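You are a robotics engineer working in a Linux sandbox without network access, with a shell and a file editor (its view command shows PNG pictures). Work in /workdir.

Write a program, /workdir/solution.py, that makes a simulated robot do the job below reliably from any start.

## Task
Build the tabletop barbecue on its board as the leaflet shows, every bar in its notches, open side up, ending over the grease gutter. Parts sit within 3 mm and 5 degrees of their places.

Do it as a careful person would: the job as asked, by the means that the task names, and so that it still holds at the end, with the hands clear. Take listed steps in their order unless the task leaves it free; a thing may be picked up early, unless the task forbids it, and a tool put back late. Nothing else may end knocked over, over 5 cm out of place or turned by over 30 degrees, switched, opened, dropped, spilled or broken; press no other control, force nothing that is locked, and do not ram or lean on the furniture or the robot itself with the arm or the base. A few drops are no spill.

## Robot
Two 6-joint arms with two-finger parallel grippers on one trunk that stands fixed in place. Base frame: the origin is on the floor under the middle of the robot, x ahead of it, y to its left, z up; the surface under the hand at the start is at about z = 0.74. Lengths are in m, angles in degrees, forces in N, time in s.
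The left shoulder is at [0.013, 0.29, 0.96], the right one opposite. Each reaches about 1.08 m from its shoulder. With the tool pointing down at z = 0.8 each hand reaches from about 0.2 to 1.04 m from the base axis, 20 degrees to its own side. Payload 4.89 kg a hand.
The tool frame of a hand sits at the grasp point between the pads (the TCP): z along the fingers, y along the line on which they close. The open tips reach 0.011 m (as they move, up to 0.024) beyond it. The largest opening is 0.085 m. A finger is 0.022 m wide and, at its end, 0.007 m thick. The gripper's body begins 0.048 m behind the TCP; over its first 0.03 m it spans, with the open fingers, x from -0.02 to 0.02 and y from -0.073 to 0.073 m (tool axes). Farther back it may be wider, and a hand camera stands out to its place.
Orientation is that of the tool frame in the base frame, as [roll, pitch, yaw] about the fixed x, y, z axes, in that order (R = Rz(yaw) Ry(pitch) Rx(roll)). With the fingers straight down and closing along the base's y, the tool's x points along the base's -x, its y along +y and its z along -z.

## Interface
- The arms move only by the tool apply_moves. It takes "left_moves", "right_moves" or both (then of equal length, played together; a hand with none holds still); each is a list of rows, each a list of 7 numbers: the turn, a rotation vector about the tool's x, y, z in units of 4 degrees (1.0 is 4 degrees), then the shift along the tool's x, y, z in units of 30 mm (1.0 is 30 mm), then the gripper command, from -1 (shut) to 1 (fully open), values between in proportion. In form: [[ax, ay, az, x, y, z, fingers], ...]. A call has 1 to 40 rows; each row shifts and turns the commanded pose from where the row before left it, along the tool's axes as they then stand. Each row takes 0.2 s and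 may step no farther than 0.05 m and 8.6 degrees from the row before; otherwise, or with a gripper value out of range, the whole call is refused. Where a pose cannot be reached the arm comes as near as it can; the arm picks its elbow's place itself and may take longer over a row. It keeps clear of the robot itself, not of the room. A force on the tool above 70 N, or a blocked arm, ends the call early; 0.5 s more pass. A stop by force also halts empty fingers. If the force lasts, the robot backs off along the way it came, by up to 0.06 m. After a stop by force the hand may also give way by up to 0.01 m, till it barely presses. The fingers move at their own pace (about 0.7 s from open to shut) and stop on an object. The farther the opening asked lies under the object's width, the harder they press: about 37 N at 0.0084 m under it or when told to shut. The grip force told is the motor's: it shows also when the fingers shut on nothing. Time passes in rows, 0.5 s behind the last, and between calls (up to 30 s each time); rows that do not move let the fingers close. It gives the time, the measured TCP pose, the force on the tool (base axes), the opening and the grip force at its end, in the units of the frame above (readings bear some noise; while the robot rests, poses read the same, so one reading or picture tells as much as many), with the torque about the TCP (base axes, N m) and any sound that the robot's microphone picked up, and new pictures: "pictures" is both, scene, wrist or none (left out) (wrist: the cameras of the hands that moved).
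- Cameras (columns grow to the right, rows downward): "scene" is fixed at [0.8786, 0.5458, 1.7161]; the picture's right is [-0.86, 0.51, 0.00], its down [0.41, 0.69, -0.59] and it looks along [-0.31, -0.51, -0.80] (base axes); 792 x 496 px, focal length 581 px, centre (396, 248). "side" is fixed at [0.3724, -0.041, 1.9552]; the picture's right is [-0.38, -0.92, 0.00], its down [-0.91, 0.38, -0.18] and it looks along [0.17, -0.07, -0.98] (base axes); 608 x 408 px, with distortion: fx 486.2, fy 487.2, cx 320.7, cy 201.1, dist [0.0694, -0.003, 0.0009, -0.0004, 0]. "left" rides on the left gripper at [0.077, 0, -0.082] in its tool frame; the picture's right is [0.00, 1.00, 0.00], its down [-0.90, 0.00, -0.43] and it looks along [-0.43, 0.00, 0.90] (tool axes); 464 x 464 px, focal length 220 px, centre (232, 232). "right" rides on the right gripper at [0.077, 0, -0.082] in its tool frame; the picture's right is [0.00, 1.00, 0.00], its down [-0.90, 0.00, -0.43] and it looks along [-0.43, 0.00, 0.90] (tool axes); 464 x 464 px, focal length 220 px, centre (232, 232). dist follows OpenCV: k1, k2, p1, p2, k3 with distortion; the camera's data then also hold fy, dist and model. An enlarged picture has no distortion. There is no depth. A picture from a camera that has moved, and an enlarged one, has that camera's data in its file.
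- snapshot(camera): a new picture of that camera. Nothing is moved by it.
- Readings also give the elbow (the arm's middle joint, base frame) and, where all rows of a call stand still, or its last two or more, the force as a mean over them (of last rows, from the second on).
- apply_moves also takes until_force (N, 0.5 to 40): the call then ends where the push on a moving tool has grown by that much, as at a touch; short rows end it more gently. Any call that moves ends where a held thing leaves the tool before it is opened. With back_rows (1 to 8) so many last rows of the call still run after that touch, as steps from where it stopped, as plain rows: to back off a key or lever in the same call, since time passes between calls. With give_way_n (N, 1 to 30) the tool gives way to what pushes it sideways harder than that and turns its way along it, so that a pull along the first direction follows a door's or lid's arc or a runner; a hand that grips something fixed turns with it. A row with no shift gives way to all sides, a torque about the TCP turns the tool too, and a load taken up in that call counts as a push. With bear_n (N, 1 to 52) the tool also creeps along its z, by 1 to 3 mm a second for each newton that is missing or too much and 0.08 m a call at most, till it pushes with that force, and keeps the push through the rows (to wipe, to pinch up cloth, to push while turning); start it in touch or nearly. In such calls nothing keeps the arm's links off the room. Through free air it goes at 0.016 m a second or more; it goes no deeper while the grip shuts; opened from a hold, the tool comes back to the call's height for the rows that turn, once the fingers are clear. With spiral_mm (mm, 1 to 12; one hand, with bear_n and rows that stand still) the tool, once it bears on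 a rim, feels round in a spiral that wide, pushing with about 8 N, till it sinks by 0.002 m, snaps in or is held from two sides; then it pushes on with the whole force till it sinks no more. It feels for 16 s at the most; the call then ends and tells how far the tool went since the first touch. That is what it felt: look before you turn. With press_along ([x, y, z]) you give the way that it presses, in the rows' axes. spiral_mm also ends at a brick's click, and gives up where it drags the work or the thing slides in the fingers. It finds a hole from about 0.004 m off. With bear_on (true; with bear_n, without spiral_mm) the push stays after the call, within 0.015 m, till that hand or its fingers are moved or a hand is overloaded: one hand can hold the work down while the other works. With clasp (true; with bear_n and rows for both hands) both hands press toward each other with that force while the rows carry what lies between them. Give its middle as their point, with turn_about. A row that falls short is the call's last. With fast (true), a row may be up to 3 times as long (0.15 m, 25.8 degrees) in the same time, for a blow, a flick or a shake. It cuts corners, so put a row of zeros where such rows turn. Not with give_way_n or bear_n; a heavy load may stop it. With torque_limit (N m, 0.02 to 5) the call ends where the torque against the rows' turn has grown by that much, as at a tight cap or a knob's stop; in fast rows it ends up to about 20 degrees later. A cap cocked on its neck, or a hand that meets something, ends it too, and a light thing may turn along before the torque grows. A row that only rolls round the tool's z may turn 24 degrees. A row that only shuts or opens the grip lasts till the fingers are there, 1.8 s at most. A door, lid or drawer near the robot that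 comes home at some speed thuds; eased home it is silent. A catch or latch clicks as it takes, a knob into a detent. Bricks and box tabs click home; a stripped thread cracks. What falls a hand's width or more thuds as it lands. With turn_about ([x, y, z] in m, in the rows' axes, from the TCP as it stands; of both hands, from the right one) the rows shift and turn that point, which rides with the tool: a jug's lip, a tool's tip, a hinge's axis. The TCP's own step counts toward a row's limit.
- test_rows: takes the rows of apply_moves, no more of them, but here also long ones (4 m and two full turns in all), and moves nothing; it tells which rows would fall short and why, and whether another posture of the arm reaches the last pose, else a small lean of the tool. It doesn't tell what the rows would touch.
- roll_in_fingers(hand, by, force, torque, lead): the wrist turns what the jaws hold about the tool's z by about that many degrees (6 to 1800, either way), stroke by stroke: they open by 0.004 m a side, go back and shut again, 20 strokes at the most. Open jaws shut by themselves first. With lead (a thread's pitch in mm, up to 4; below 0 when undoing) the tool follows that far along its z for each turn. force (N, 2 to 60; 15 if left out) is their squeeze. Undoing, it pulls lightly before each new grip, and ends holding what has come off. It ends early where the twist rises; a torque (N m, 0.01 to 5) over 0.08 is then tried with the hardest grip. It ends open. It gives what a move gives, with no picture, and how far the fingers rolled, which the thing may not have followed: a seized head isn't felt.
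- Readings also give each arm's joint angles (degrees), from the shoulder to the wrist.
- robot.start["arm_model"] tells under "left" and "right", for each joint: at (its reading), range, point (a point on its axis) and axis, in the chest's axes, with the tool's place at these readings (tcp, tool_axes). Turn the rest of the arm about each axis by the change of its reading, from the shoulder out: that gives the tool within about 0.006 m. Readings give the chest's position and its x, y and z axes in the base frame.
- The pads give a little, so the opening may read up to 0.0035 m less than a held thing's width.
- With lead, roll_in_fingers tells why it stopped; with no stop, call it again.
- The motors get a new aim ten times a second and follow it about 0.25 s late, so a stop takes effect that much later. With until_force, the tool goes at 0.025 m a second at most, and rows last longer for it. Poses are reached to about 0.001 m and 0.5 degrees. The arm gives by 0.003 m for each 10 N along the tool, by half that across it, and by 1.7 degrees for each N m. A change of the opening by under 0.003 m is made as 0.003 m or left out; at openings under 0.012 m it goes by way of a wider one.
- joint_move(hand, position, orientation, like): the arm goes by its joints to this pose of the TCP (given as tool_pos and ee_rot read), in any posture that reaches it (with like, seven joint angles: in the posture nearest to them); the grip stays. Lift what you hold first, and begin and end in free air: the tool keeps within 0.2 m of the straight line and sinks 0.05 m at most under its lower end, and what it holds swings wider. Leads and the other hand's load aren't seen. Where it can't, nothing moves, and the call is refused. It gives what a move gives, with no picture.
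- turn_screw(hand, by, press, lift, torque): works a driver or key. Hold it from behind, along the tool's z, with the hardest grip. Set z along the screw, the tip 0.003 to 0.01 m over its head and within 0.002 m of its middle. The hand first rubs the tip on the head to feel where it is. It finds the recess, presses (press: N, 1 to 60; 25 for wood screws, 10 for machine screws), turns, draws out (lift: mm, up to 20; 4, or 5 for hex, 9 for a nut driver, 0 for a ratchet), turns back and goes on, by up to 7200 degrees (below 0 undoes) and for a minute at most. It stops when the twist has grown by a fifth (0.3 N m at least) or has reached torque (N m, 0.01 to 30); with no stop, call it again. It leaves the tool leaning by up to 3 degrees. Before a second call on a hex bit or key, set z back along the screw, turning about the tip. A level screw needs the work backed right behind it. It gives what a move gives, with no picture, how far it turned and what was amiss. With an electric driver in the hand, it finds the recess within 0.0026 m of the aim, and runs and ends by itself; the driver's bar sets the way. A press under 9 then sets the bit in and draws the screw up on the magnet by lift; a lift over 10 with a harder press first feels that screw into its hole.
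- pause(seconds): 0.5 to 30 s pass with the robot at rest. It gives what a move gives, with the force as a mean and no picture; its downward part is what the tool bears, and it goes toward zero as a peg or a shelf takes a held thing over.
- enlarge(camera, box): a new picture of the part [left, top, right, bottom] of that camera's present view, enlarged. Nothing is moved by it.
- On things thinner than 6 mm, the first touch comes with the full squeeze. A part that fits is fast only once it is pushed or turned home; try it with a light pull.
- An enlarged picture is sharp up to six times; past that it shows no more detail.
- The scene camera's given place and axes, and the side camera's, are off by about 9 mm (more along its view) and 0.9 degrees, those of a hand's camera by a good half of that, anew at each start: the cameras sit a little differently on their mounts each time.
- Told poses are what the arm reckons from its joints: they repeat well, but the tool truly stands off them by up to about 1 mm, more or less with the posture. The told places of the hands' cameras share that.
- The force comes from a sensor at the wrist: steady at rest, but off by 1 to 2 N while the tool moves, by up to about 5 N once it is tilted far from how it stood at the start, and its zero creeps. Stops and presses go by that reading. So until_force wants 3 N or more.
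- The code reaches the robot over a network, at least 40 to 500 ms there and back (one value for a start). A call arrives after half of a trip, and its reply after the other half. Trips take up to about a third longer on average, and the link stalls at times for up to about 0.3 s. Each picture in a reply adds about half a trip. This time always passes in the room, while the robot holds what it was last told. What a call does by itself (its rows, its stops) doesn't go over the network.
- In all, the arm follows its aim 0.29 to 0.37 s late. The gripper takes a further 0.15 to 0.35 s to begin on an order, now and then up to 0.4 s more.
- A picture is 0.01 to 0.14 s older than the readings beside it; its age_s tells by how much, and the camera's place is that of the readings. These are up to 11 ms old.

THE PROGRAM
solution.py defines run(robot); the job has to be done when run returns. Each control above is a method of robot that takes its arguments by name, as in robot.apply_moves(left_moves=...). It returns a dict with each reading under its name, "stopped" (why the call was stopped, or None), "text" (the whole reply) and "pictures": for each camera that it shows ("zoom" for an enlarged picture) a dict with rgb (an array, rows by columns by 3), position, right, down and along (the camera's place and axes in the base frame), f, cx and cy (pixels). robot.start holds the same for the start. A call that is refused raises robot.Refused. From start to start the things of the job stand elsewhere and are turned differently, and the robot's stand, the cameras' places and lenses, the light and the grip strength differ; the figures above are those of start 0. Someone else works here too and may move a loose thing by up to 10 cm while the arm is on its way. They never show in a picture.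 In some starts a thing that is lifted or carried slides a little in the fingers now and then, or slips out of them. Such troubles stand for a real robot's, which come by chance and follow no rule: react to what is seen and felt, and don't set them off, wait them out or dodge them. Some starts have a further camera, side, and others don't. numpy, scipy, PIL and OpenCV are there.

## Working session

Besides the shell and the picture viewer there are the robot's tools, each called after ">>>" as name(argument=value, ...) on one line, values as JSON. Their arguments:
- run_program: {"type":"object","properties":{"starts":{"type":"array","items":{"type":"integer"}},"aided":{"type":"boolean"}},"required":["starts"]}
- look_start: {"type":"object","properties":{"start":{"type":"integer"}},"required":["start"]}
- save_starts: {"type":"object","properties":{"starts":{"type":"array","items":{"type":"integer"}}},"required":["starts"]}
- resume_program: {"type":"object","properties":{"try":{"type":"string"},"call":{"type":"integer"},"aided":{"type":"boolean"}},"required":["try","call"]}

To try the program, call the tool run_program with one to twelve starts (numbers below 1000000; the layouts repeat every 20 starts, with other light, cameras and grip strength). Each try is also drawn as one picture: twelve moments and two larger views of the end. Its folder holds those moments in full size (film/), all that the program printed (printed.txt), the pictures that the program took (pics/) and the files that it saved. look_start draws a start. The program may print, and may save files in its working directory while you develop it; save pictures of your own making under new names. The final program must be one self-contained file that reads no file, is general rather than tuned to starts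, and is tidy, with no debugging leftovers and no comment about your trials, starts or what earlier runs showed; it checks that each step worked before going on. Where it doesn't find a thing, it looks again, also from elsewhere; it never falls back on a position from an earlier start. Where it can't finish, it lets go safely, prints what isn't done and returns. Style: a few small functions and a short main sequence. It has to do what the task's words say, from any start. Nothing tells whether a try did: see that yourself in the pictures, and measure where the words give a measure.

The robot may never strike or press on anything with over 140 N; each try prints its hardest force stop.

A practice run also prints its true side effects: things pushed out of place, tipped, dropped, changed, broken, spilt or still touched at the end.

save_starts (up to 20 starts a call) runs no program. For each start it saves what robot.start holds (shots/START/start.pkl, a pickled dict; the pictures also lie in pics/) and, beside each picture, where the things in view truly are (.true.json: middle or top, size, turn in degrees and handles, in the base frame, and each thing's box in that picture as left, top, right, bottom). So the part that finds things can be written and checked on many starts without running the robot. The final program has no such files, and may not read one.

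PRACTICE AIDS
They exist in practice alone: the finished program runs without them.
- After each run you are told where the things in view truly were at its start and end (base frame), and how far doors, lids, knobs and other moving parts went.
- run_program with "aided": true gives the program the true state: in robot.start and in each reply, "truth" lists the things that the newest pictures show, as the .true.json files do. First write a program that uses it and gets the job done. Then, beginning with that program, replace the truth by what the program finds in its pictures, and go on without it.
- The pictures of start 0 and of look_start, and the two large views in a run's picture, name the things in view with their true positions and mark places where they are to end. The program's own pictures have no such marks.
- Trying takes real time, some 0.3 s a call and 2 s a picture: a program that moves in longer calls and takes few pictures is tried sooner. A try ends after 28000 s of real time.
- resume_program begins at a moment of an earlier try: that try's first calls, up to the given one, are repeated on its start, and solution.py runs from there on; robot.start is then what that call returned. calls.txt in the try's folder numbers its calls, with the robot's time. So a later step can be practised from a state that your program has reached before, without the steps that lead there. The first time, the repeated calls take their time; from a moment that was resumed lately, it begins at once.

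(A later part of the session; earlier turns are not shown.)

```bash
cd /workdir && cat src/g_job.py
```

```text
# ---------------------------------------------------------------- the job

SURVEY = [(0.5, 0.52, 0), (0.8, 0.56, 10), (0.65, 0.42, 0), (0.8, 0.32, 10), (0.5, 0.28, 0), (0.65, 0.16, 0),
          (0.78, 0.06, 10), (0.5, 0.03, 0)]
NUDGES = [(0, 0), (0, 0), (0, 1.5), (0, -1.5), (1.5, 0), (-1.5, 0)]
SPARE_TRIES = 14


class Builder:
    def __init__(self, robot):
        self.hands = left, right = Hand(robot, "left"), Hand(robot, "right")
        left.partner, right.partner = right, left
        self.scene, self.unsure = Scene(), []
        self.changes = itertools.cycle([SAME, shift(-0.07, 0.03) @ turn("z", 70), shift(-0.04, -0.03) @ turn("z", -70)])

    # ------------------------------------------------------------ getting about

    def park(self, hand):
        if not hand.load and apart(hand.pose, hand.rest)[0] > 0.02:
            self.travel(hand, hand.rest)

    def travel(self, hand, goal, **options):
        """Go to a pose over the top of everything, with the other arm out of the way unless it holds something."""
        if goal is not hand.rest:
            self.park(hand.partner)
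        boxes, cloud, far = hand.boxes(), self.scene.cloud(hand.load), apart(hand.pose, goal)[0] > 0.15
        for height in np.arange(0, 0.3, 0.02) + max(hand.pose[2, 3], goal[2, 3], TABLE + 0.15 * far):
            first, last = (hand.within_reach(shift(z=height - pose[2, 3]) @ pose) for pose in (hand.pose, goal))
            tightest = hand.within_reach(min(hand.path(first, last, 0.03), key=lambda pose: norm(hand.outward(pose))))
            way = hand.path(first, tightest, 0.03) + hand.path(tightest, last, 0.03)
            if height > TABLE + 0.38 or all(self.scene.clearance(hand, pose, boxes, cloud) > (0.035 if far else 0.008) for pose in way):
                break
        hand.move(first, tightest, last, goal, **options)

    # ------------------------------------------------------------ looking

    def look_from(self, hand, pose):
        self.travel(hand, pose, pictures="wrist")
        return hand.view()

    def survey(self):
        """A chart of the whole table, from other places than the last time."""
        views, change = [], next(self.changes)
        for hand in self.hands:
            hand.set_fingers(WIDE)
            poses = [shift(x, y * hand.sign, TABLE + 0.28) @ turn("y", -tilt) @ change @ DOWN for x, y, tilt in SURVEY]
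            own = [self.look_from(hand, hand.within_reach(pose)) for pose in poses]
            hand.table_redness = bare_redness(own)
            views += own
        return Chart(views)

    def find_board(self, chart):
        """Find the board and calibrate both cameras on it; tells whether that worked."""
        board, scores = chart.guesses(BOARD, shift(z=TABLE), chart.mask([chart.table_top()]), 1)[0][1], []
        for hand in self.hands[::-1]:
            views = Chart([view for view in chart.views if view.hand is hand]).best_views(BOARD, board, 3)
            views += [self.look_from(hand, shift(*board[:3, 3] + z * UP) @ turn("z", yaw - 25 * hand.sign) @ DOWN)
                      for yaw, z in ((-90, 0.22), (0, 0.14), (90, 0.22))]
            board = calibrate(hand, views, board)
            scores += [likeness(BOARD, board, [view]) for view in views]
        self.scene.things = [Thing(BOARD, board)] * bool(min(scores) > BOARD.sure)
        return bool(self.scene.things)

    def get_to_know_the_table(self):
        chart = self.survey()
        if not self.find_board(chart):
            raise Mishap("the board was not found")
        if not self.scene.take_stock(Chart(chart.views)):
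            self.scene.take_stock(Chart(chart.views + self.survey().views))

    def look_around(self, place):
        """A chart of a spot from three sides."""
        hand = min(self.hands, key=lambda hand: norm(hand.base - place))
        above = hand.wrist(hand.within_reach(shift(max(place[0], 0.36), place[1], TABLE + 0.24) @ DOWN))[0]
        poses = [hand.within_reach(above @ turn("z", roll) @ shift(0.02)) for roll in (-120, 0, 120)]
        cloud, views = self.scene.cloud(), []
        for pose in poses[::-1] if hand.posture(hand.pose)[1] > 0 else poses:
            while self.scene.clearance(hand, pose, hand_boxes(WIDE), cloud) < 0.02:
                pose = shift(-0.01, 0, 0.005) @ pose
            self.travel(hand, pose)
            hand.set_fingers(WIDE)
            views.append(hand.view())
        return Chart(views, place[:2], (240, 240))

    def review(self, chart, reach, wanted=None):
        """Bring what is known of the things within reach of the chart's centre up to date."""
        scene = self.scene
        scene.follow_board(chart)
        for thing in list(scene.things):
            if thing.kind in (BOARD, LEAFLET) or norm(thing.centre[:2] - chart.centre) > reach:
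                continue
            views = chart.best_views(*thing)[::-1]
            if not thing.step:
                stays = scene.refit(thing, views, trials_for(*thing, 6, 6)[:1], 1 if thing.kind in GRIPS else 0.8)
            else:
                hidden = any(other.step and covers(other, thing) for other in scene.things)
                stays = hidden or scene.verify(thing, thing.step, views, 3 * MM)
            if not stays:
                scene.things.remove(thing)
        for kind in KINDS:
            scene.discover(chart, kind, kind is wanted)

    def side_view(self, hand, tool):
        """A view of the place of a grip from farther back and beside it."""
        cloud = self.scene.cloud()
        poses = [hand.within_reach(tool @ shift(x, y, -0.1)) for x in (-0.03, 0.03) for y in (-0.07, 0.07)]
        return self.look_from(hand, max(poses, key=lambda pose: self.scene.clearance(hand, pose, hand.boxes(), cloud)
                                        - hand.posture(pose)[0] / 100 - (inv(tool) @ pose)[0, 3] / 10))

    def post_watcher(self, hand):
        """Aim the other hand's camera from the side at what this hand holds."""
        watcher, target, cloud = hand.partner, hand.load.centre, self.scene.cloud()
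        bearing = np.degrees(np.arctan2(*(target - watcher.rest[:3, 3])[1::-1]))

        def cost(pose):
            space = min(cdist(hand.bones(hand.pose), watcher.bones(pose)).min() - 0.16,
                        self.scene.clearance(watcher, pose, watcher.boxes(), cloud))
            return watcher.strain(pose) + abs(pose[:3, 1] @ hand.pose[:3, 1]) + 8 * norm(pose[:3, 3] - target) - 100 * space

        aims = [turn("z", bearing + swing) @ turn("y", -38) @ DOWN for swing in range(-60, 61, 20)]
        post = min((shift(*target - apply(aim @ MOUNT, (0, 0, distance))) @ aim for aim in aims for distance in (0.32, 0.4, 0.48)), key=cost)
        if cost(post) < np.inf:
            self.travel(watcher, post)

    def check_load(self, hand, views, either_way=False):
        """See how the load sits in the fingers. It may have slid, and a fallen part may face either way."""
        sag = 3 if hand.load.kind is FIREBOX else 0.5
        rooms = [leeway(1.5, 0.5, 1.5, sag, 0.7, 0.5), leeway(6, 1, 10, sag, 8, 1), leeway(18, 1, 32, sag, 30, 1)]
        trials = [(rolled(*hand.load, angle), room, 0.025 * rank)
                  for angle in (0, 180)[:1 + either_way] for rank, room in enumerate(rooms)]
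        if not self.scene.refit(hand.load, views, trials, 0.7, pivot=hand.pose @ shift(z=0.015), crowd=2400):
            raise Mishap(f"the {hand.load.kind.name} does not sit in the fingers as it should")
        hand.held = inv(hand.pose) @ hand.load.pose

    # ------------------------------------------------------------ handling

    def choose(self, step):
        """A loose part for the step and the carry that picks it up. Without one, look over the table again."""
        for again in (False, True):
            if again:
                self.review(self.survey(), 9, step.kind)
            for thing in self.scene.loose(step):
                if carry := Planner(self.scene, self.hands, thing, step).plan():
                    self.unsure = [thing]
                    return thing, carry
        self.unsure = self.scene.loose(step)[:1]
        raise Mishap(f"no {step.kind.name} is to be had")

    def approach(self, thing, carry):
        """Bring the open fingers before the thing and look at it; tells whether it lies about as expected."""
        hand, tool = carry.hand, thing.pose @ carry.grip.pose
        hand.set_fingers(carry.grip.opening)
        views = [self.side_view(hand, tool), self.look_from(hand, tool @ BACK)]
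        if hand.partner.load:
            self.check_load(hand.partner, views, either_way=thing.kind in ROLLS)
        elif not self.scene.refit(thing, views, trials_for(*thing, 6, 6)):
            self.scene.doubts.append(thing.pose)
            raise Mishap(f"the {thing.kind.name} is not where it was")
        return np.less(apart(tool, thing.pose @ carry.grip.pose), (8 * MM, 6)).all()

    def grasp(self, thing, carry):
        hand, grip, tool = carry.hand, carry.grip, thing.pose @ carry.grip.pose
        hand.grip, hand.poise = grip, carry.goal @ grip.pose if hand.partner.load else tool
        if hand.feel(tool @ BACK, tool) or apart(hand.pose, tool)[0] < 2.5 * MM:
            hand.set_fingers(0)
        if abs(hand.width - grip.width) > 2 * MM:
            self.scene.doubts += [thing.pose] if hand.width < MM else [tool, tool @ HALF_TURN]
            raise Mishap(f"the fingers did not close on the {thing.kind.name}")
        off = inv(hand.pose) @ tool
        hand.load, hand.held = thing, shift(off[0, 3], 0, off[2, 3]) @ turn("y", np.degrees(off[0, 2])) @ inv(grip.pose)

    def pick_up(self, step):
        """Lift a part for the step; returns its carry."""
        for _ in range(3):
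            thing, carry = self.choose(step)
            if self.approach(thing, carry):
                self.grasp(thing, carry)
                hand, start = carry.hand, carry.hand.pose
                if hand.lift(RISE @ start):
                    return carry
                hand.feel(start, force=12)
                hand.let_go()
                raise Mishap(f"the {step.kind.name} is caught")
        raise Mishap(f"it is not clear how the {step.kind.name} lies")

    def hand_over(self, step, giver):
        """Pass a hand's load to the other hand; returns the new carry."""
        thing = giver.load
        for _ in range(3):
            give = Carry(giver, giver.grip._replace(pose=inv(giver.held)), None)
            for _, give, take in Planner(self.scene, self.hands, thing, step).hand_overs(giver, [(0, give)])[:1]:
                self.travel(giver, give.goal @ give.grip.pose)
                if self.approach(thing, take):
                    self.grasp(thing, take)
                    giver.let_go()
                    giver.move(giver.pose @ BACK @ BACK)
                    return take
        raise Mishap(f"the {step.kind.name} has to be laid down and gripped anew")

    def insert(self, step, carry):
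        """Lower the load into its seat, feeling about a little if it does not go in."""
        hand, base = carry.hand, self.scene.base(step)
        seat = inv(base.pose) @ carry.goal

        def above(height, x=0, y=0):
            return base.pose @ shift(x * MM, y * MM, height) @ seat @ inv(hand.held)

        def look():
            views = [hand.view(), hand.partner.close_up(hand.load)]
            self.check_load(hand, views)
            return views[0]

        def height():
            return (hand.load.pose @ step.kind.middle - base.pose @ seat @ step.kind.middle)[2, 3]

        self.travel(hand, above(max(step.depth + 0.04, 0.07)), pictures="wrist")
        self.post_watcher(hand)
        views, entry = [look()], step.depth + 7 * MM
        hand.feel(above(max(height(), entry)), above(entry), pictures="wrist")
        slack, force = (2, 8) if step.kind is LEG else (0.3, 5)
        for nudge in NUDGES:
            views.append(look())
            if not (self.scene.refine(base, views[-2:], slack) or self.scene.refine(base, [hand.partner.view()], slack)):
                self.unsure.append(self.scene.every(BOARD)[0])
                raise Mishap(f"the {base.kind.name} is not where it was")
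            if not (hand.feel(above(entry, *nudge), above(6 * MM, *nudge), force=force)
                    and hand.feel(above(-0.7 * MM, *nudge), stride=2 * MM, force=force)) and height() > 2 * MM:
                look()
            if height() < 3 * MM:
                return
            hand.lift(shift(z=entry - height()) @ hand.pose, pictures="wrist")
        self.unsure.append(self.scene.every(BOARD)[0])
        raise Mishap(f"the {step.kind.name} does not go in")

    def set_down(self, hand):
        """Put the load down on the nearest free spot of the table."""
        kind, cloud = hand.load.kind, self.scene.cloud(hand.load)
        lowered = shift(z=TABLE + 0.012 - apply(hand.poise @ hand.held, kind.corners)[:, 2].min()) @ hand.poise
        low, high = self.scene.table.min(0) + 0.14, self.scene.table.max(0) - 0.14
        spots = [shift(x - lowered[0, 3], y - lowered[1, 3]) @ lowered
                 for x in np.arange(low[0], high[0], 0.04) for y in np.arange(low[1], high[1], 0.04)]
        boxes = hand.boxes() + np.array([-25, 25, -25, 25, 0, 0])
        spot = max((spot for spot in spots if hand.strain(RISE @ spot, 90) < np.inf), default=lowered,
                   key=lambda spot: min(0.005, gap(boxes, apply(inv(spot), cloud))) - apart(spot, lowered)[0] / 1000)
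        self.travel(hand, RISE @ spot)
        hand.feel(shift(z=-0.02) @ spot, stride=3 * MM)

    def build_in(self, step):
        carry = self.pick_up(step)
        if carry.goal is None:
            carry = self.hand_over(step, carry.hand)
        hand, thing, base = carry.hand, carry.hand.load, self.scene.base(step)
        self.insert(step, carry)
        tool = hand.pose
        hand.let_go(pictures="wrist")
        views = [hand.view(), self.side_view(hand, tool)]
        if step.kind is FIREBOX:
            views = self.look_around(thing.centre).views
        self.scene.refine(base, views, 2 if step.base is BOARD else 0.5)
        self.scene.verify(thing, step, views, 2.2 * MM)
        if not thing.step:
            raise Mishap(f"the {step.kind.name} does not sit in its place")

    def empty_hands(self):
        for hand in sorted(self.hands, key=lambda hand: bool(hand.load)):
            if hand.load and not hand.partner.load:
                self.set_down(hand)
                self.unsure = [thing for thing in self.unsure if thing is not hand.load]
            if hand.grip:
                hand.let_go()

    def recover(self):
        """After a mishap, free the hands and find out what has become of the things concerned."""
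        self.empty_hands()
        while self.unsure:
            thing = self.unsure.pop()
            if thing.kind is not BOARD:
                self.scene.things = self.scene.besides(thing)
            self.review(self.look_around(thing.centre), 0.16, thing.kind)

    def advance(self):
        """Do the next thing that is to be done; tells whether the barbecue is finished."""
        self.recover()
        if not self.scene.things:
            self.get_to_know_the_table()
        for step in self.scene.open_steps()[:1]:
            self.build_in(step)
            self.unsure = []
        if not self.scene.open_steps():
            self.review(self.look_around(self.scene.every(FIREBOX)[0].centre), 0.16)
        return not self.scene.open_steps()

    def stand_back(self):
        self.empty_hands()
        for hand in self.hands:
            self.park(hand)
        return True


def persist(robot, action, tries):
    """Repeat an action, through mishaps, until it tells that it is done."""
    for _ in range(tries):
        try:
            if action():
                return
        except (Mishap, robot.Refused) as mishap:
            print(f"Trouble: {mishap}")


def run(robot):
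    builder = Builder(robot)
    persist(robot, builder.advance, len(STEPS) + SPARE_TRIES)
    persist(robot, builder.stand_back, 3)
    missing = [step.kind.name for step in builder.scene.open_steps()]
    print("Not done: " + ", ".join(missing) if missing else "The barbecue is built.")
```

```bash
cd /workdir && cat src/a_geom.py src/b_parts.py
```

```text
import collections
import copy
import functools
import itertools

import cv2
import numpy as np
from scipy import fft
from scipy.spatial import cKDTree
from scipy.spatial.distance import cdist
from scipy.spatial.transform import Rotation

MM = 0.001
TABLE = 0.74
UP = np.array([0.0, 0.0, 1.0])


# ---------------------------------------------------------------- poses (4 x 4 matrices)

def shift(x=0.0, y=0.0, z=0.0):
    pose = np.eye(4)
    pose[:3, 3] = x, y, z
    return pose


def turn(axis, degrees):
    pose = np.eye(4)
    pose[:3, :3] = Rotation.from_euler(axis, degrees, degrees=True).as_matrix()
    return pose


def twist(step):
    """The pose (or poses) for a shift (m) followed by a rotation vector (rad)."""
    pose = np.tile(np.eye(4), (*step.shape[:-1], 1, 1))
    pose[..., :3, 3], pose[..., :3, :3] = step[..., :3], Rotation.from_rotvec(step[..., 3:]).as_matrix()
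    return pose


inv = np.linalg.inv
norm = np.linalg.norm


def unit(v):
    return v / (norm(v, axis=-1, keepdims=True) + 1e-12)


def apply(pose, points):
    return np.asarray(points) @ pose[:3, :3].T + pose[:3, 3]


def heading(pose):
    return np.degrees(np.arctan2(pose[1, 0], pose[0, 0]))


def lean(pose):
    return np.degrees(np.arccos(np.clip(pose[2, 2], -1, 1)))


def apart(a, b):
    """Distance (m) and angle (degrees) between two poses."""
    cosine = (np.trace(a[:3, :3].T @ b[:3, :3]) - 1) / 2
    return norm(a[:3, 3] - b[:3, 3]), np.degrees(np.arccos(np.clip(cosine, -1, 1)))


# ---------------------------------------------------------------- solids (drawn in mm)

def loft(rings):
    """Faces of the solid that joins a row of rings, wound so that they face outward."""
    rings = np.asarray(rings, float) * MM
    faces = [rings[0][::-1], rings[-1]]
    for a, b in zip(rings, rings[1:]):
        faces += [np.array([a[i - 1], a[i], b[i], b[i - 1]]) for i in range(len(a))]
    volume = sum(face[0] @ np.cross(face, np.roll(face, -1, 0)).sum(0) for face in faces)
    return faces if volume > 0 else [face[::-1] for face in faces]


def prism(outline, axis, start, end):
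    return loft([np.insert(np.array(outline, float), axis, at, 1) for at in (start, end)])


def block(x0, x1, y0, y1, z0, z1):
    return prism([(x0, y0), (x1, y0), (x1, y1), (x0, y1)], 2, z0, z1)


def turned(steps, axis=2, centre=(0, 0), sides=20):
    """A round solid from (radius, place along the axis) pairs."""
    angles = np.arange(sides) * 2 * np.pi / sides
    circle = np.c_[np.cos(angles), np.sin(angles)]
    return loft([np.insert(circle * radius + centre, axis, at, 1) for radius, at in steps])


def tray(half_x, half_y, height, wall):
    corners = np.array([(-1, -1), (1, -1), (1, 1), (-1, 1)])
    return loft([np.insert(corners * np.array([half_x - inset, half_y - inset], float), 2, z, 1)
                 for inset, z in ((0, 0), (0, height), (wall, height), (wall, wall))])


class Shape:
    """Points along the edges of a solid, and its triangles for hiding what lies behind it."""

    def __init__(self, faces, spacing=4 * MM):
        normals = [unit(np.cross(face, np.roll(face, -1, 0)).sum(0)) for face in faces]
        edges = {}
        for face, normal in zip(faces, normals):
            corners = [tuple(corner) for corner in face.round(7)]
            for ends in zip(corners, corners[1:] + corners[:1]):
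                edges.setdefault(tuple(sorted(ends)), []).append(normal)
        rows, lengths = [], []
        for ends, sides in edges.items():
            a, b = np.array(ends)
            count = int(norm(b - a) / spacing) + 1
            rows += [(a + (b - a) * (i + 0.5) / count, unit(b - a), *sides[:2]) for i in range(count)]
            lengths += [norm(b - a) / count] * count
        self.points, self.tangents, self.side_a, self.side_b = np.array(rows).transpose(1, 0, 2)
        self.lengths = np.array(lengths)
        self.sharp = (self.side_a * self.side_b).sum(1) < 0.85
        fans = [(f[0], f[i], f[i + 1], n) for f, n in zip(faces, normals) for i in range(1, len(f) - 1)]
        self.triangles, self.normals = np.array(fans)[:, :3], np.array(fans)[:, 3]
        self.corners = np.unique(np.vstack(faces), axis=0)

    def hides(self, eye, points, slack=0.002, see_through=False):
        """Which points lie behind the solid as seen from eye (both in the solid's frame)."""
        cones = self.triangles - eye
        volumes = np.linalg.det(cones)
        front = (see_through | ((cones[:, 0] * self.normals).sum(1) < 0)) & (abs(volumes) > 1e-13)
        weights = ((points - eye) @ inv(cones[front]).transpose(2, 1, 0)).astype(np.float32)
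        behind = (weights.min(0) > 0) & (weights.sum(0) > 1 + slack)
        return behind @ -np.sign(volumes[front]) > 0.5

    def contains(self, points):
        return self.hides(np.array([0.31, 0.43, 0.59]), points, 0, see_through=True)

    def outline(self, eye, most):
        """Indices of up to most edge points that face eye as a crease or a contour."""
        rays = eye - self.points
        a, b = (rays * self.side_a).sum(1) > 0, (rays * self.side_b).sum(1) > 0
        index = np.flatnonzero((a != b) | (a & self.sharp))
        return index[np.linspace(0, len(index) - 1, min(most, len(index))).astype(int)]


# ---------------------------------------------------------------- the parts

SAME, HALF_TURN, DOWN = np.eye(4), turn("z", 180), turn("y", 180)


class Kind(Shape):
    """A kind of thing. Its origin is the middle of its underside and x runs along its length.

    tint: how much redder than the table it looks; level: height (mm) of its clearest edges;
    sure: the likeness from which it counts as seen; twins: the turns that leave it the same.
    """

    def __init__(self, name, count, faces, tint, level, sure, twins=(SAME, HALF_TURN)):
        super().__init__(faces)
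        self.name, self.count, self.tint, self.level, self.sure, self.twins = name, count, tint, level * MM, sure, twins
        self.middle = shift(z=self.corners[:, 2].max() / 2)
        random = np.random.default_rng(0)
        a, b, c = self.triangles.transpose(1, 0, 2)
        areas = np.maximum((np.cross(b - a, c - a) * self.normals).sum(1), 0) / 2
        picks = random.choice(len(areas), 400 + int(areas.sum() / (7 * MM) ** 2), p=areas / areas.sum())
        spots = (random.dirichlet((1, 1, 1), len(picks))[:, :, None] * self.triangles[picks]).sum(1)
        solid = self.contains(spots - 0.3 * MM * self.normals[picks])
        self.spots, self.spot_normals = spots[solid], self.normals[picks][solid]
        self.cloud = np.vstack([self.spots, self.points[self.sharp]])
        along = abs(self.tangents).argmax(1)
        self.rarity = np.bincount(along, self.lengths, 3)[along] ** -0.5

    def has_tint(self, tint):
        return (tint > self.tint[0]) & (tint < self.tint[1])


HOLES = [(x, y) for x in (-126, 126) for y in (-60, 60)]
NOTCHES = [-90, -54, -18, 18, 54, 90]


def board_faces():
    faces = block(-149.7, 149.7, -109.7, 109.7, 0, 24)
    for hole in HOLES:
        faces += turned([(5.6, 23.9), (5.6, 24)], centre=hole, sides=12)
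    return faces


def firebox_faces():
    faces = tray(112, 82, 58, 2)
    hook = [(-82, 23), (-114, 23), (-114, 34), (-111, 34), (-111, 26), (-82, 26)]
    for side in (-1, 1):
        faces += block(side * 112, side * 138, -74, 74, 0, 2)
        faces += prism(hook, 0, side * 70 - 6, side * 70 + 6)
        faces += turned([(8, -28), (8, 28)], 1, (side * 140, 36), 16)
    for hole in HOLES:
        faces += turned([(6, 1.9), (6, 2)], centre=hole, sides=12)
    return faces


def grate_faces():
    faces = block(-14, 14, -11, 11, 15, 16.5) + turned([(8, 24), (8, 38)])
    for i in range(10):
        faces += turned([(1.5, -105), (1.5, 105)], 0, ((i - 4.5) * 16.25, 15), 12)
    for x in (-93, 93):
        faces += turned([(1.5, -72), (1.5, 72)], 1, (x, 12), 12)
        for y in (-70, 70):
            faces += block(x - 1.2, x + 1.2, y - 1.2, y + 1.2, 0, 11)
    return faces


def notched(end, depth):
    """The outline of a strip with six notches in its top, from the outline of one of its ends."""
    half, top = list(end), end[-1][1]
    for x in NOTCHES[:2:-1]:
        half += [(x + 4.5 + depth, top), (x + 4.7, top - depth), (x - 4.7, top - depth), (x - 4.5 - depth, top)]
    return half + [(-x, z) for x, z in half[::-1]]


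def rail_faces():
    return prism(notched([(105, 0), (109, 4), (109, 8.5), (122, 8.5), (122, 34)], 7), 1, -2, 2)


def bar_faces():
    half = [(4, 0), (10, 6), (10, 16), (8.8, 16), (8.8, 6.5), (3.5, 1.2)]
    return prism(half + [(-y, z) for y, z in half[::-1]], 0, -92, 92)


def leg_faces():
    return turned([(3.4, 0), (5, 2.5), (5, 12), (8, 12), (8, 54), (5, 54), (5, 63.5), (3.4, 66)], sides=24)


def rack_faces():
    faces, outline = [], notched([(111, 0), (111, 18)], 6)
    for side in (-1, 1):
        faces += prism(outline, 0, side * 48, side * 61) + block(-48, 48, side * 99, side * 111, 0, 8)
    return faces


def stand_faces():
    faces = block(-88, 88, -40, 40, 0, 12)
    for x, span in itertools.product((-70, 70), ((-40, -25), (-19, 19), (25, 40))):
        faces += block(x - 8, x + 8, *span, 12, 26)
    return faces


STEEL, BLACK, WOOD, RED, ANY = (0.05, 0.26), (0.08, 0.35), (0.2, 0.58), (0.3, 9), (-9, 9)
SPINS = [turn("z", angle) for angle in range(0, 360, 30)]
LEG_ENDS = SAME, shift(z=66 * MM) @ DOWN
BOARD = Kind("board", 1, board_faces(), RED, 24, 0.5)
LEG = Kind("leg", 4, leg_faces(), (0.02, 0.35), 60, 0.3, [spin @ end for spin in SPINS for end in LEG_ENDS])
FIREBOX = Kind("firebox", 1, firebox_faces(), BLACK, 58, 0.45, [SAME])
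GRATE = Kind("coal grate", 1, grate_faces(), ANY, 15, 0.4)
GUTTER = Kind("grease gutter", 1, tray(106, 12.5, 20, 1.2), RED, 16, 0.45)
RAIL = Kind("notched rail", 2, rail_faces(), ANY, 32, 0.35)
BAR = Kind("grill bar", 6, bar_faces(), STEEL, 12, 0.48)
HOLDER = Kind("leg holder", 1, block(-94.7, 94.7, -21.6, 21.6, 0, 20), WOOD, 20, 0.55)
STAND = Kind("rail stand", 1, stand_faces(), WOOD, 14, 0.35)
RACK = Kind("bar rack", 1, rack_faces(), WOOD, 14, 0.33)
LEAFLET = Kind("leaflet", 1, prism([(0, 0), (0, 3), (154, 262), (200, 0)], 1, -212, 212), STEEL, 3, 0.6, [SAME])
FIREBOX.rarity[FIREBOX.points[:, 1] < -83 * MM] *= 3
LEG.rarity = np.where(abs(LEG.tangents[:, 2]) > 0.5, 1, 0.6)
GRATE.rarity[norm(GRATE.points[:, :2], axis=1) < 19 * MM] *= 3


def lying(kind, axis, degrees):
    """The pose of a thing that lies turned over on the plane z = 0."""
    pose = turn(axis, degrees) @ inv(kind.middle)
    return shift(z=-apply(pose, kind.corners)[:, 2].min()) @ pose


FALLEN = {
    LEG: [lying(LEG, "y", 90)],
    RAIL: [lying(RAIL, "x", angle) for angle in (0, 90)],
    GUTTER: [lying(GUTTER, "x", angle) for angle in (0, 90, 180)],
    BAR: [lying(BAR, "x", angle) for angle in (0, 45, 90, 180)],
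}
ROLLS = {RAIL: [90, 180, 270], GUTTER: [90, 180, 270], BAR: range(30, 360, 30)}
SOCKETS = {
    LEG: (HOLDER, [shift(x * MM, 0, 8 * MM) for x in (-72, -24, 24, 72)]),
    RAIL: (STAND, [shift(0, y * MM, 12 * MM) for y in (-22, 22)]),
    BAR: (RACK, [shift(0, y * MM, 12 * MM) for y in NOTCHES]),
    RACK: (BAR, [shift(0, y * MM, -12 * MM) for y in (-90, -54, 54, 90)]),
}

Step = collections.namedtuple("Step", "kind base seat depth")
STEPS = [
    *(Step(LEG, BOARD, shift(x * MM, y * MM, 12 * MM), 12 * MM) for x, y in HOLES),
    Step(FIREBOX, BOARD, shift(z=66 * MM), 12 * MM),
    Step(GRATE, FIREBOX, shift(z=3.3 * MM), 55 * MM),
    Step(GUTTER, FIREBOX, shift(0, -96.5 * MM, 26 * MM), 32 * MM),
    *(Step(RAIL, FIREBOX, shift(0, y * MM, z * MM), (58 - z) * MM) for y, z in ((-52, 34), (52, 37.5))),
    *(Step(BAR, FIREBOX, shift(x * MM, -8 * MM, 62.5 * MM) @ turn("zx", (90, 1.9)), 7 * MM) for x in NOTCHES),
]


# ---------------------------------------------------------------- the gripper

WIDE = 0.085


def tip_reach(opening):
    """How far the fingertips stand beyond the TCP at an opening."""
    return np.sqrt(0.05715 ** 2 - (opening / 2 - 0.0048) ** 2) - 0.0325


def hand_boxes(opening):
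    """The gripper and its camera as boxes (x0, x1, y0, y1, z0, z1 in mm, tool frame)."""
    half, tip = opening / MM / 2, tip_reach(opening) / MM
    boxes = [(-20, 20, -60 - half / 3, 60 + half / 3, -100, -46), (-60, 100, -42, 42, -150, -84)]
    for side in (-1, 1):
        for wide, inner, outer, top, end in ((11, 0, 7, 38, 0), (7.5, 7, 13.5, 38, 6), (15, 0, 36, 72, 37),
                                             (18, 36, 46 - half / 3, 72, 46)):
            boxes.append((-wide, wide, *sorted((side * (half + inner), side * (half + outer))), tip - top, tip - end))
    return np.array(boxes)


@functools.lru_cache(None)
def hand_shape(opening_mm):
    """What of the gripper can hide things from a camera."""
    boxes = np.delete(hand_boxes(opening_mm * MM), 1, 0) + np.array([-1.5, 1.5, -0.1, 0.1, -1.5, 1.5])
    boxes[0, 5] = -57
    return Shape([face for box in boxes for face in block(*box)], spacing=1)


@functools.lru_cache(None)
def hand_cloud(opening):
    return Shape([face for box in hand_boxes(opening) for face in block(*box)], spacing=6 * MM).points


def gap(boxes, points):
    """The least distance (up to 4 cm) from boxes to points; below zero where a point is inside."""
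    low, high = boxes[:, None, ::2] * MM, boxes[:, None, 1::2] * MM
    points = points[((points > low.min(0) - 0.04) & (points < high.max(0) + 0.04)).all(1)]
    return np.maximum(low - points, points - high).max(2).min(initial=0.04)


Grip = collections.namedtuple("Grip", "pose width opening cost")


def grips(frames, width, opening, places=(0,), leans=(0, -15, 15, -30, 30)):
    """Grips with the fingertips at the origin of each frame, coming down its z and closing along its y."""
    return [Grip(frame @ shift(x * MM, 0, 8 * MM) @ turn("y", tilt) @ side @ DOWN @ shift(z=8 * MM - tip_reach(width * MM)),
                 width * MM, opening * MM, abs(x) / 30 + abs(tilt) / 15)
            for frame in frames for x in places for tilt in leans for side in (SAME, HALF_TURN)]


def fallen_grips(kind):
    """Grips from above, across the whole width, on a long part that has fallen over."""
    found = []
    for rest in FALLEN[kind]:
        sides = apply(rest, kind.corners)[:, 1]
        width = np.ptp(sides) / MM
        for twin in kind.twins if lean(rest) > 1 else ():
            frame = twin @ inv(rest) @ shift(0, (sides.min() + sides.max()) / 2)
            for height, leans in [(-5, (0,)), (0.5, (0,)), (-1, (-30, 30)), (5, (-30, 30))][:4 - (kind is RAIL)]:
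                found += grips([frame @ shift(z=height * MM)], width, width + 7, (-40, 40, -70, 70), leans)
    return found


ALONG = (0, -25, 25, -50, 50, -75, 75)
LEG_SIDES = [spin @ turn("y", 90) for spin in SPINS]
GRIPS = {
    LEG: grips([end @ spin @ shift(z=29 * MM) for spin in SPINS[:6] for end in LEG_ENDS], 16, 32, leans=(0, -20, 20))
    + grips([LEG.middle @ side @ shift(z=-MM) for side in LEG_SIDES], 16, 28, leans=(-45, 45))
    + grips([LEG.middle @ side @ shift(z=-6 * MM) for side in LEG_SIDES], 16, 28, (-21, 21), (0,))
    + grips([LEG.middle @ side @ shift(z=-4 * MM) @ turn("z", 90) for side in LEG_SIDES], 66, 78, (0, -6, 6), (0, 15)),
    FIREBOX: grips([shift(0, y * MM, 24 * MM) for y in (-81, 81)], 3, 24, (0, -30, 30), (0, -15, 15)),
    GRATE: grips([spin @ shift(z=20 * MM) for spin in SPINS[:6]], 16, 36),
    GUTTER: grips([shift(0, y * MM, 6 * MM) for y in (-11, 11)], 3, 14, ALONG) + fallen_grips(GUTTER),
    RAIL: grips([shift(z=9 * MM)], 4, 20, ALONG) + fallen_grips(RAIL),
    BAR: grips([shift(z=8.5 * MM)], 20, 28, ALONG) + fallen_grips(BAR),
}
```

```bash
cd /workdir && cat src/c_vision.py
```

```text
# ---------------------------------------------------------------- seeing

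MOUNT = shift(0.077, 0, -0.082) @ turn("y", -25.42) @ turn("z", 90)
SLOPES = 12


def edge_field(image):
    """Edge strength (0 to 1) and doubled direction of a colour picture, as complex numbers."""
    detail = image - cv2.GaussianBlur(image, (0, 0), 4)
    slope = (cv2.Sobel(detail, -1, 1, 0) + 1j * cv2.Sobel(detail, -1, 0, 1)) / np.float32(8)
    plain = (cv2.Sobel(image, -1, 1, 0) + 1j * cv2.Sobel(image, -1, 0, 1)) / np.float32(8)
    light = cv2.GaussianBlur(image.mean(2), (0, 0), 2) + 25
    power = np.maximum((slope * plain.conj()).real.sum(2), 0) / light ** 2
    field = (plain ** 2).sum(2)
    field = cv2.GaussianBlur(field.real, (0, 0), 0.6) + 1j * cv2.GaussianBlur(field.imag, (0, 0), 0.6)
    return field / (abs(field) + 1e-6) * 1.3 * power / (power + 0.8 * cv2.GaussianBlur(power, (0, 0), 2.5) + 0.04 ** 2)


def sample(image, pixels, smooth=cv2.INTER_LINEAR):
    return cv2.remap(image, pixels.astype(np.float32), None, smooth, borderMode=cv2.BORDER_REPLICATE)


class View:
    """A picture from a hand's camera. It follows that hand's camera calibration."""

    def __init__(self, picture, hand):
        self.hand, self.tool = hand, hand.pose
        self.grippers = [(hand_shape(round(each.width / MM)), each.pose) for each in (hand, hand.partner)]
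        self.focal, self.centre = picture["f"], np.array([picture["cx"], picture["cy"]]) - 0.5
        self.image = cv2.GaussianBlur(picture["rgb"].astype(np.float32), (0, 0), 0.7)
        self.size = np.array(self.image.shape[1::-1])
        self.redness = np.log((self.image[..., 0] + 8) / (self.image[..., 1] + 8))

    @property
    def camera(self):
        return self.tool @ self.hand.mount

    def edges(self):
        """One map of edge strength for each direction."""
        field = edge_field(self.image)
        turns = np.exp(-2j * np.pi * np.arange(SLOPES) / SLOPES).astype(np.complex64)
        return np.array([np.clip(2 * (field * t).real - abs(field), 0, 1) * 255 for t in turns], np.uint8)

    def project(self, points):
        """Pixels of points that are given in the camera's frame."""
        return points[..., :2] / np.maximum(points[..., 2:], 0.005) * self.focal + self.centre

    def shows(self, points, others):
        pixels = self.project(apply(inv(self.camera), points))
        shown = ((pixels > 2) & (pixels < self.size - 3)).all(1)
        for shape, pose in [*self.grippers, *others]:
            frame = self.project(apply(inv(self.camera) @ pose, shape.corners))
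            doubt = shown & ((pixels > frame.min(0)) & (pixels < frame.max(0))).all(1)
            if doubt.any():
                shown[doubt] = ~shape.hides(apply(inv(pose), self.camera[:3, 3]), apply(inv(pose), points[doubt]))
        return shown

    def without(self, things):
        """A copy that lacks the edges which the things account for."""
        view = copy.copy(self)
        view.edges = self.edges.copy()
        for sketch, slope in itertools.product([Sketch(self, *thing, (), 4000) for thing in things], range(SLOPES)):
            cv2.polylines(view.edges[slope], sketch.strokes[(sketch.slopes - slope + 2) % SLOPES < 5], False, 0, 4)
        return view


class Sketch:
    """The edges and surface spots of a thing that one view should show at a pose."""

    def __init__(self, view, kind, pose, others, most=400):
        self.view, self.kind, self.pose, self.solids = view, kind, pose, [(kind, pose), *others]
        self.seen = seen = inv(view.camera) @ pose
        eye = inv(seen)[:3, 3]
        index = kind.outline(eye, most)
        index = index[view.shows(apply(pose, kind.points[index]), self.solids)]
        self.points = kind.points[index]
        self.pixels = view.project(apply(seen, self.points))
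        runs = view.project(apply(seen, self.points + kind.tangents[index] * kind.lengths[index, None])) - self.pixels
        self.strokes = np.rint(np.stack([self.pixels - runs / 2, self.pixels + runs / 2], 1)).astype(np.int32)
        self.along = unit(runs)
        self.across = self.along[:, ::-1] * (1, -1)
        self.slopes = np.round(np.arctan2(*self.across.T[::-1]) / np.pi * SLOPES).astype(int) % SLOPES
        self.weights = norm(runs, axis=1) * kind.rarity[index]
        self.facing = (unit(eye - kind.spots[:800]) * kind.spot_normals[:800]).sum(1)
        spots = kind.spots[:800][(self.facing > 0.2) & (kind.spot_normals[:800] @ pose[2, :3] > 0.5)][:most // 4]
        self.spots = spots[view.shows(apply(pose, spots), self.solids)]

    def coverage(self):
        """The share of the picture's edges on the thing that the sketch accounts for."""
        view, index = self.view, np.flatnonzero(self.facing > 0)
        index = index[view.shows(apply(self.pose, self.kind.spots[index]), self.solids)]
        u, v = np.rint(view.project(apply(self.seen, self.kind.spots[index]))).astype(int).T
        drawing = cv2.polylines(np.ones(view.size[::-1], np.uint8), self.strokes, False, 0)
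        strengths = view.edges[:, v, u].max(0) * self.facing[index]
        return strengths @ (cv2.distanceTransform(drawing, cv2.DIST_L2, 3)[v, u] < 1.8) / (strengths.sum() + 1)

    def support(self, poses, slack=0):
        """For each pose, the share of edges found in the picture and of spots with the right tint."""
        view = self.view
        seen = (inv(view.camera) @ poses).astype(np.float32)

        def cells(points):
            pixels = view.project(points.astype(np.float32) @ seen[:, :3, :3].transpose(0, 2, 1) + seen[:, None, :3, 3])
            return np.clip(np.rint(pixels), 0, view.size - 1).astype(int).transpose(2, 0, 1)

        u, v = cells(self.points)
        found = view.edges[self.slopes, v, u]
        for step in (-slack, slack) if slack else ():
            du, dv = np.rint(self.across * step).astype(int).T
            found = np.maximum(found, view.edges[self.slopes, (v + dv) % view.size[1], (u + du) % view.size[0]])
        u, v = cells(self.spots)
        right = self.kind.has_tint(view.redness[v, u] - view.hand.table_redness)
        return np.array([found @ self.weights / self.weights.sum() / 255, (right.sum(1) + 0.5) / (len(self.spots) + 0.5)])

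    def snap(self, reach):
        """Find the nearest picture edge across each drawn edge, within reach pixels."""
        steps = np.arange(-reach - 1, reach + 1.01, 0.5)
        lines = self.pixels[:, None] + self.across[:, None] * steps[:, None]
        colours = sum(sample(self.view.image, lines + s * self.along[:, None], cv2.INTER_CUBIC) for s in (-1.5, 0, 1.5))
        slope = norm(colours[:, 2:] - colours[:, :-2], axis=2) / (colours.mean((1, 2))[:, None] + 75)
        before, at, after, steps = slope[:, :-2], slope[:, 1:-1], slope[:, 2:], steps[2:-2]
        merit = ((at > before) & (at >= after) & (at > 0.03)) * at / (at + 0.08)
        best = np.arange(len(at)), (merit * np.exp(-(1.3 * steps / reach) ** 2)).argmax(1)
        bend = np.minimum(before[best] - 2 * at[best] + after[best], -1e-6)
        offsets = steps[best[1]] + np.clip((before[best] - after[best]) / bend / 4, -0.5, 0.5)
        self.found, self.trust = self.pixels + self.across * offsets[:, None], merit[best]

    def misses(self, seen):
        return ((self.view.project(apply(seen, self.points)) - self.found) * self.across).sum(1)


def sketches_of(kind, pose, views, others, most=400):
    return [s for s in (Sketch(view, kind, pose, others, most) for view in views) if len(s.points) > 12]


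def support(sketches, poses, slack=0):
    return np.average([s.support(poses, slack) for s in sketches], 0, [s.weights.sum() for s in sketches])


def likeness(kind, pose, views, others=(), unseen=0.0):
    """From 0 to 1: how well the views bear out that such a thing is at that pose."""
    sketches = sketches_of(kind, pose, views, others)
    if not sketches:
        return unseen
    edges, tint = support(sketches, pose[None], 1)[:, 0]
    return edges * min(1.0, 0.25 + tint)


def solve_step(sketches, seen_at, x, reach):
    """One robust Gauss-Newton step on x (in units of its leeway); seen_at(sketch, x) is the pose in the camera."""
    system, pull = np.eye(len(x)) * 4, x * 4
    for sketch in sketches:
        sketch.snap(reach)
        misses = sketch.misses(seen_at(sketch, x))
        slopes = np.array([sketch.misses(seen_at(sketch, x + dx)) - misses for dx in np.eye(len(x)) * 1e-3]) / 1e-3
        weights = sketch.trust / (1 + (3 * misses / reach) ** 2) * 40 * sketch.weights / sketch.weights.sum()
        system, pull = system + (slopes * weights) @ slopes.T, pull + (slopes * weights) @ misses
    return x - np.linalg.solve(system, pull)


def leeway(x=0, y=0, z=0, roll=0, pitch=0, yaw=0):
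    """How far a pose may be off, from mm and degrees."""
    return np.r_[np.array([x, y, z]) * MM, np.radians([roll, pitch, yaw])]


def fit(kind, guess, views, room, others=(), pivot=None, crowd=600):
    """The pose near guess that matches the views best. room is its leeway in the pivot's frame."""
    pivot = guess @ kind.middle if pivot is None else pivot
    random, x = np.random.default_rng(0), np.zeros(6)

    def pose_at(x):
        return pivot @ twist(x * room) @ inv(pivot) @ guess

    sketches = sketches_of(kind, guess, views, others, 200)
    if sketches and crowd:
        tries = np.vstack([x, random.uniform(-1, 1, (crowd, 6)), random.normal(0, 0.25, (crowd // 2, 6))])
        for spread in (0.25, 0.15, 0.08, 0.04, 0.02, 0):
            edges, tint = support(sketches, pose_at(tries))
            best = tries[np.argsort(0.01 * (tries ** 2 * (room > 0)).sum(1) - edges - 0.5 * tint)[:12]]
            tries = np.vstack([best, best.repeat(crowd // 24, 0) + random.normal(0, spread, (crowd // 24 * 12, 6))])
        x = best[0]
    for reach in (3, 2, 2):
        sketches = sketches_of(kind, pose_at(x), views, others)
        x = solve_step(sketches, lambda s, x: inv(s.view.camera) @ pose_at(x), x, reach)
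    return pose_at(x)


def match(kind, trials, views, others, **options):
    """The merit and pose of the best fit. Each trial is a guess, its leeway and a handicap."""
    finds = []
    for guess, room, handicap in trials:
        pose = fit(kind, guess, views, room, others, **options)
        sketches = sketches_of(kind, pose, views, others, 2000) if kind in ROLLS else []
        coverage = np.average([s.coverage() for s in sketches], 0, [s.weights.sum() for s in sketches]) if sketches else 1
        finds.append((likeness(kind, pose, views, others) * coverage - handicap, pose))
    return max(finds, key=lambda find: find[0])


def bare_redness(views):
    """The redness of the bare table: the commonest in views of it."""
    counts, bounds = np.histogram([view.redness[:view.size[1] // 2] for view in views], 200, (-1, 1))
    return bounds[np.convolve(counts, np.hanning(7), "same").argmax()] + 0.005


def calibrate(hand, views, board):
    """Find how the hand's camera sits on its mount from views of the board; returns the board's pose."""
    room = np.r_[leeway(20, 20, 20, 2, 2, 2), leeway(30, 30, yaw=10)]
    x = np.zeros(12)

    def poses_at(x):
        return MOUNT @ twist((x * room)[:6]), board @ twist((x * room)[6:])

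    def seen_at(sketch, x):
        mount, pose = poses_at(x)
        return inv(sketch.view.tool @ mount) @ pose

    for reach in (20, 16, 12, 10, 8, 6, 4, 3, 2, 2):
        x = solve_step(sketches_of(BOARD, poses_at(x)[1], views, ()), seen_at, x, reach)
        hand.mount = poses_at(x)[0]
    return poses_at(x)[1]


class Chart:
    """The views merged into maps of a part of the table as seen from above."""

    CELL = 2.5 * MM

    def __init__(self, views, centre=(0.7, 0.0), cells=(400, 720)):
        self.views, self.levels, self.centre, self.cells = views, {}, centre, cells
        self.corner = np.array(centre) - np.array(cells) * self.CELL / 2

    def level(self, height):
        """Edges and tint as they are if everything lies at that height."""
        key = round(height / (6 * MM))
        if key not in self.levels:
            grid = np.dstack([*(np.indices(self.cells) * self.CELL + self.corner[:, None, None]),
                              np.full(self.cells, height)]).astype(np.float32)
            edges, tint, total = 0, -1e-3, 1e-3
            for view in self.views:
                points = cv2.transform(grid, inv(view.camera)[:3])
                pixels = view.project(points)
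                clear = np.zeros(view.size[::-1], np.float32)
                clear[3:-3, 3:-3] = 1
                for triangle in view.project(apply(inv(view.hand.mount), view.grippers[0][0].triangles)):
                    cv2.fillConvexPoly(clear, triangle.astype(np.int32), 0)
                weight = sample(cv2.erode(clear, np.ones((9, 9))), pixels) / (points ** 2).sum(2) ** 4
                edges = edges + weight * edge_field(sample(view.image, pixels))
                tint, total = tint + weight * (sample(view.redness, pixels) - view.hand.table_redness), total + weight
            self.levels[key] = edges / total, tint / total
        return self.levels[key]

    def table_top(self):
        """The corners of the table's outline."""
        tint = self.level(TABLE)[1]
        bare = cv2.morphologyEx(np.uint8((tint > -0.1) & (tint < 0.04)), cv2.MORPH_OPEN, np.ones((11, 11)))
        _, patches, sizes, _ = cv2.connectedComponentsWithStats(bare)
        bare[sizes[patches, cv2.CC_STAT_AREA] < bare.sum() / 20] = 0
        return self.corner + cv2.convexHull(cv2.findNonZero(bare))[:, 0, ::-1] * self.CELL

    def mask(self, polygons):
        mask = np.zeros(self.cells, np.uint8)
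        for polygon in polygons:
            cv2.fillConvexPoly(mask, np.rint((polygon[:, :2] - self.corner) / self.CELL).astype(np.int32)[:, ::-1], 1)
        return cv2.dilate(mask, np.ones((3, 3))) > 0

    def guesses(self, kind, rest, free, count):
        """Scores and likeliest poses in the free cells of a thing that lies as rest, but for its place and heading."""
        height = rest[2, 3] + kind.level if lean(rest) < 1 else apply(rest, kind.corners)[:, 2].max() - 2 * MM
        edges, tint = self.level(height)
        maps = fft.fft2(np.array([edges * free, kind.has_tint(tint) * free], np.complex64))
        eye = apply(inv(rest), (0.01, 0.02, 9))
        index = kind.outline(eye, 2000)
        index = index[~kind.hides(eye, kind.points[index], 1e-4)]
        points, tangents = apply(rest, kind.points[index]), kind.tangents[index] @ rest[:3, :3].T
        strokes = -(tangents[:, 1] + 1j * tangents[:, 0]) ** 2 * kind.lengths[index] * kind.rarity[index]
        strokes *= np.exp(-((points[:, 2] - height) / 0.03) ** 2)
        spots = apply(rest, kind.spots[~kind.hides(eye, kind.spots, 1e-4)])
        spots = spots[spots[:, 2] < height + 0.05]
        best, best_yaw = np.full(self.cells, -9, np.float32), np.zeros(self.cells)
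        for yaw in range(0, 360 // len(kind.twins) if lean(rest) < 1 else 360, 3):
            stamps = np.zeros((2, *self.cells), np.complex64)
            values = strokes / abs(strokes).sum() * np.exp(-2j * np.radians(yaw)), 0.5 / len(spots)
            for stamp, places, value in zip(stamps, (points, spots), values):
                np.add.at(stamp, tuple(np.rint(apply(turn("z", yaw), places)[:, :2].T / self.CELL).astype(int)), value)
            score = fft.ifft2((maps * fft.fft2(stamps).conj()).sum(0)).real
            best_yaw[score > best] = yaw
            best = np.maximum(best, score)
        peaks = np.argwhere(best == cv2.dilate(best, np.ones((9, 9))))
        peaks = sorted(map(tuple, peaks), key=lambda cell: -best[cell])[:count]
        return [(best[cell], shift(*self.corner + np.array(cell) * self.CELL) @ turn("z", best_yaw[cell]) @ rest)
                for cell in peaks]

    def best_views(self, kind, pose, count=4):
        points = apply(pose, kind.spots[:40])
        return sorted(self.views, key=lambda view: -view.shows(points, ()).sum()
                      / norm(view.camera[:3, 3] - pose[:3, 3]) ** 2)[:count]
```

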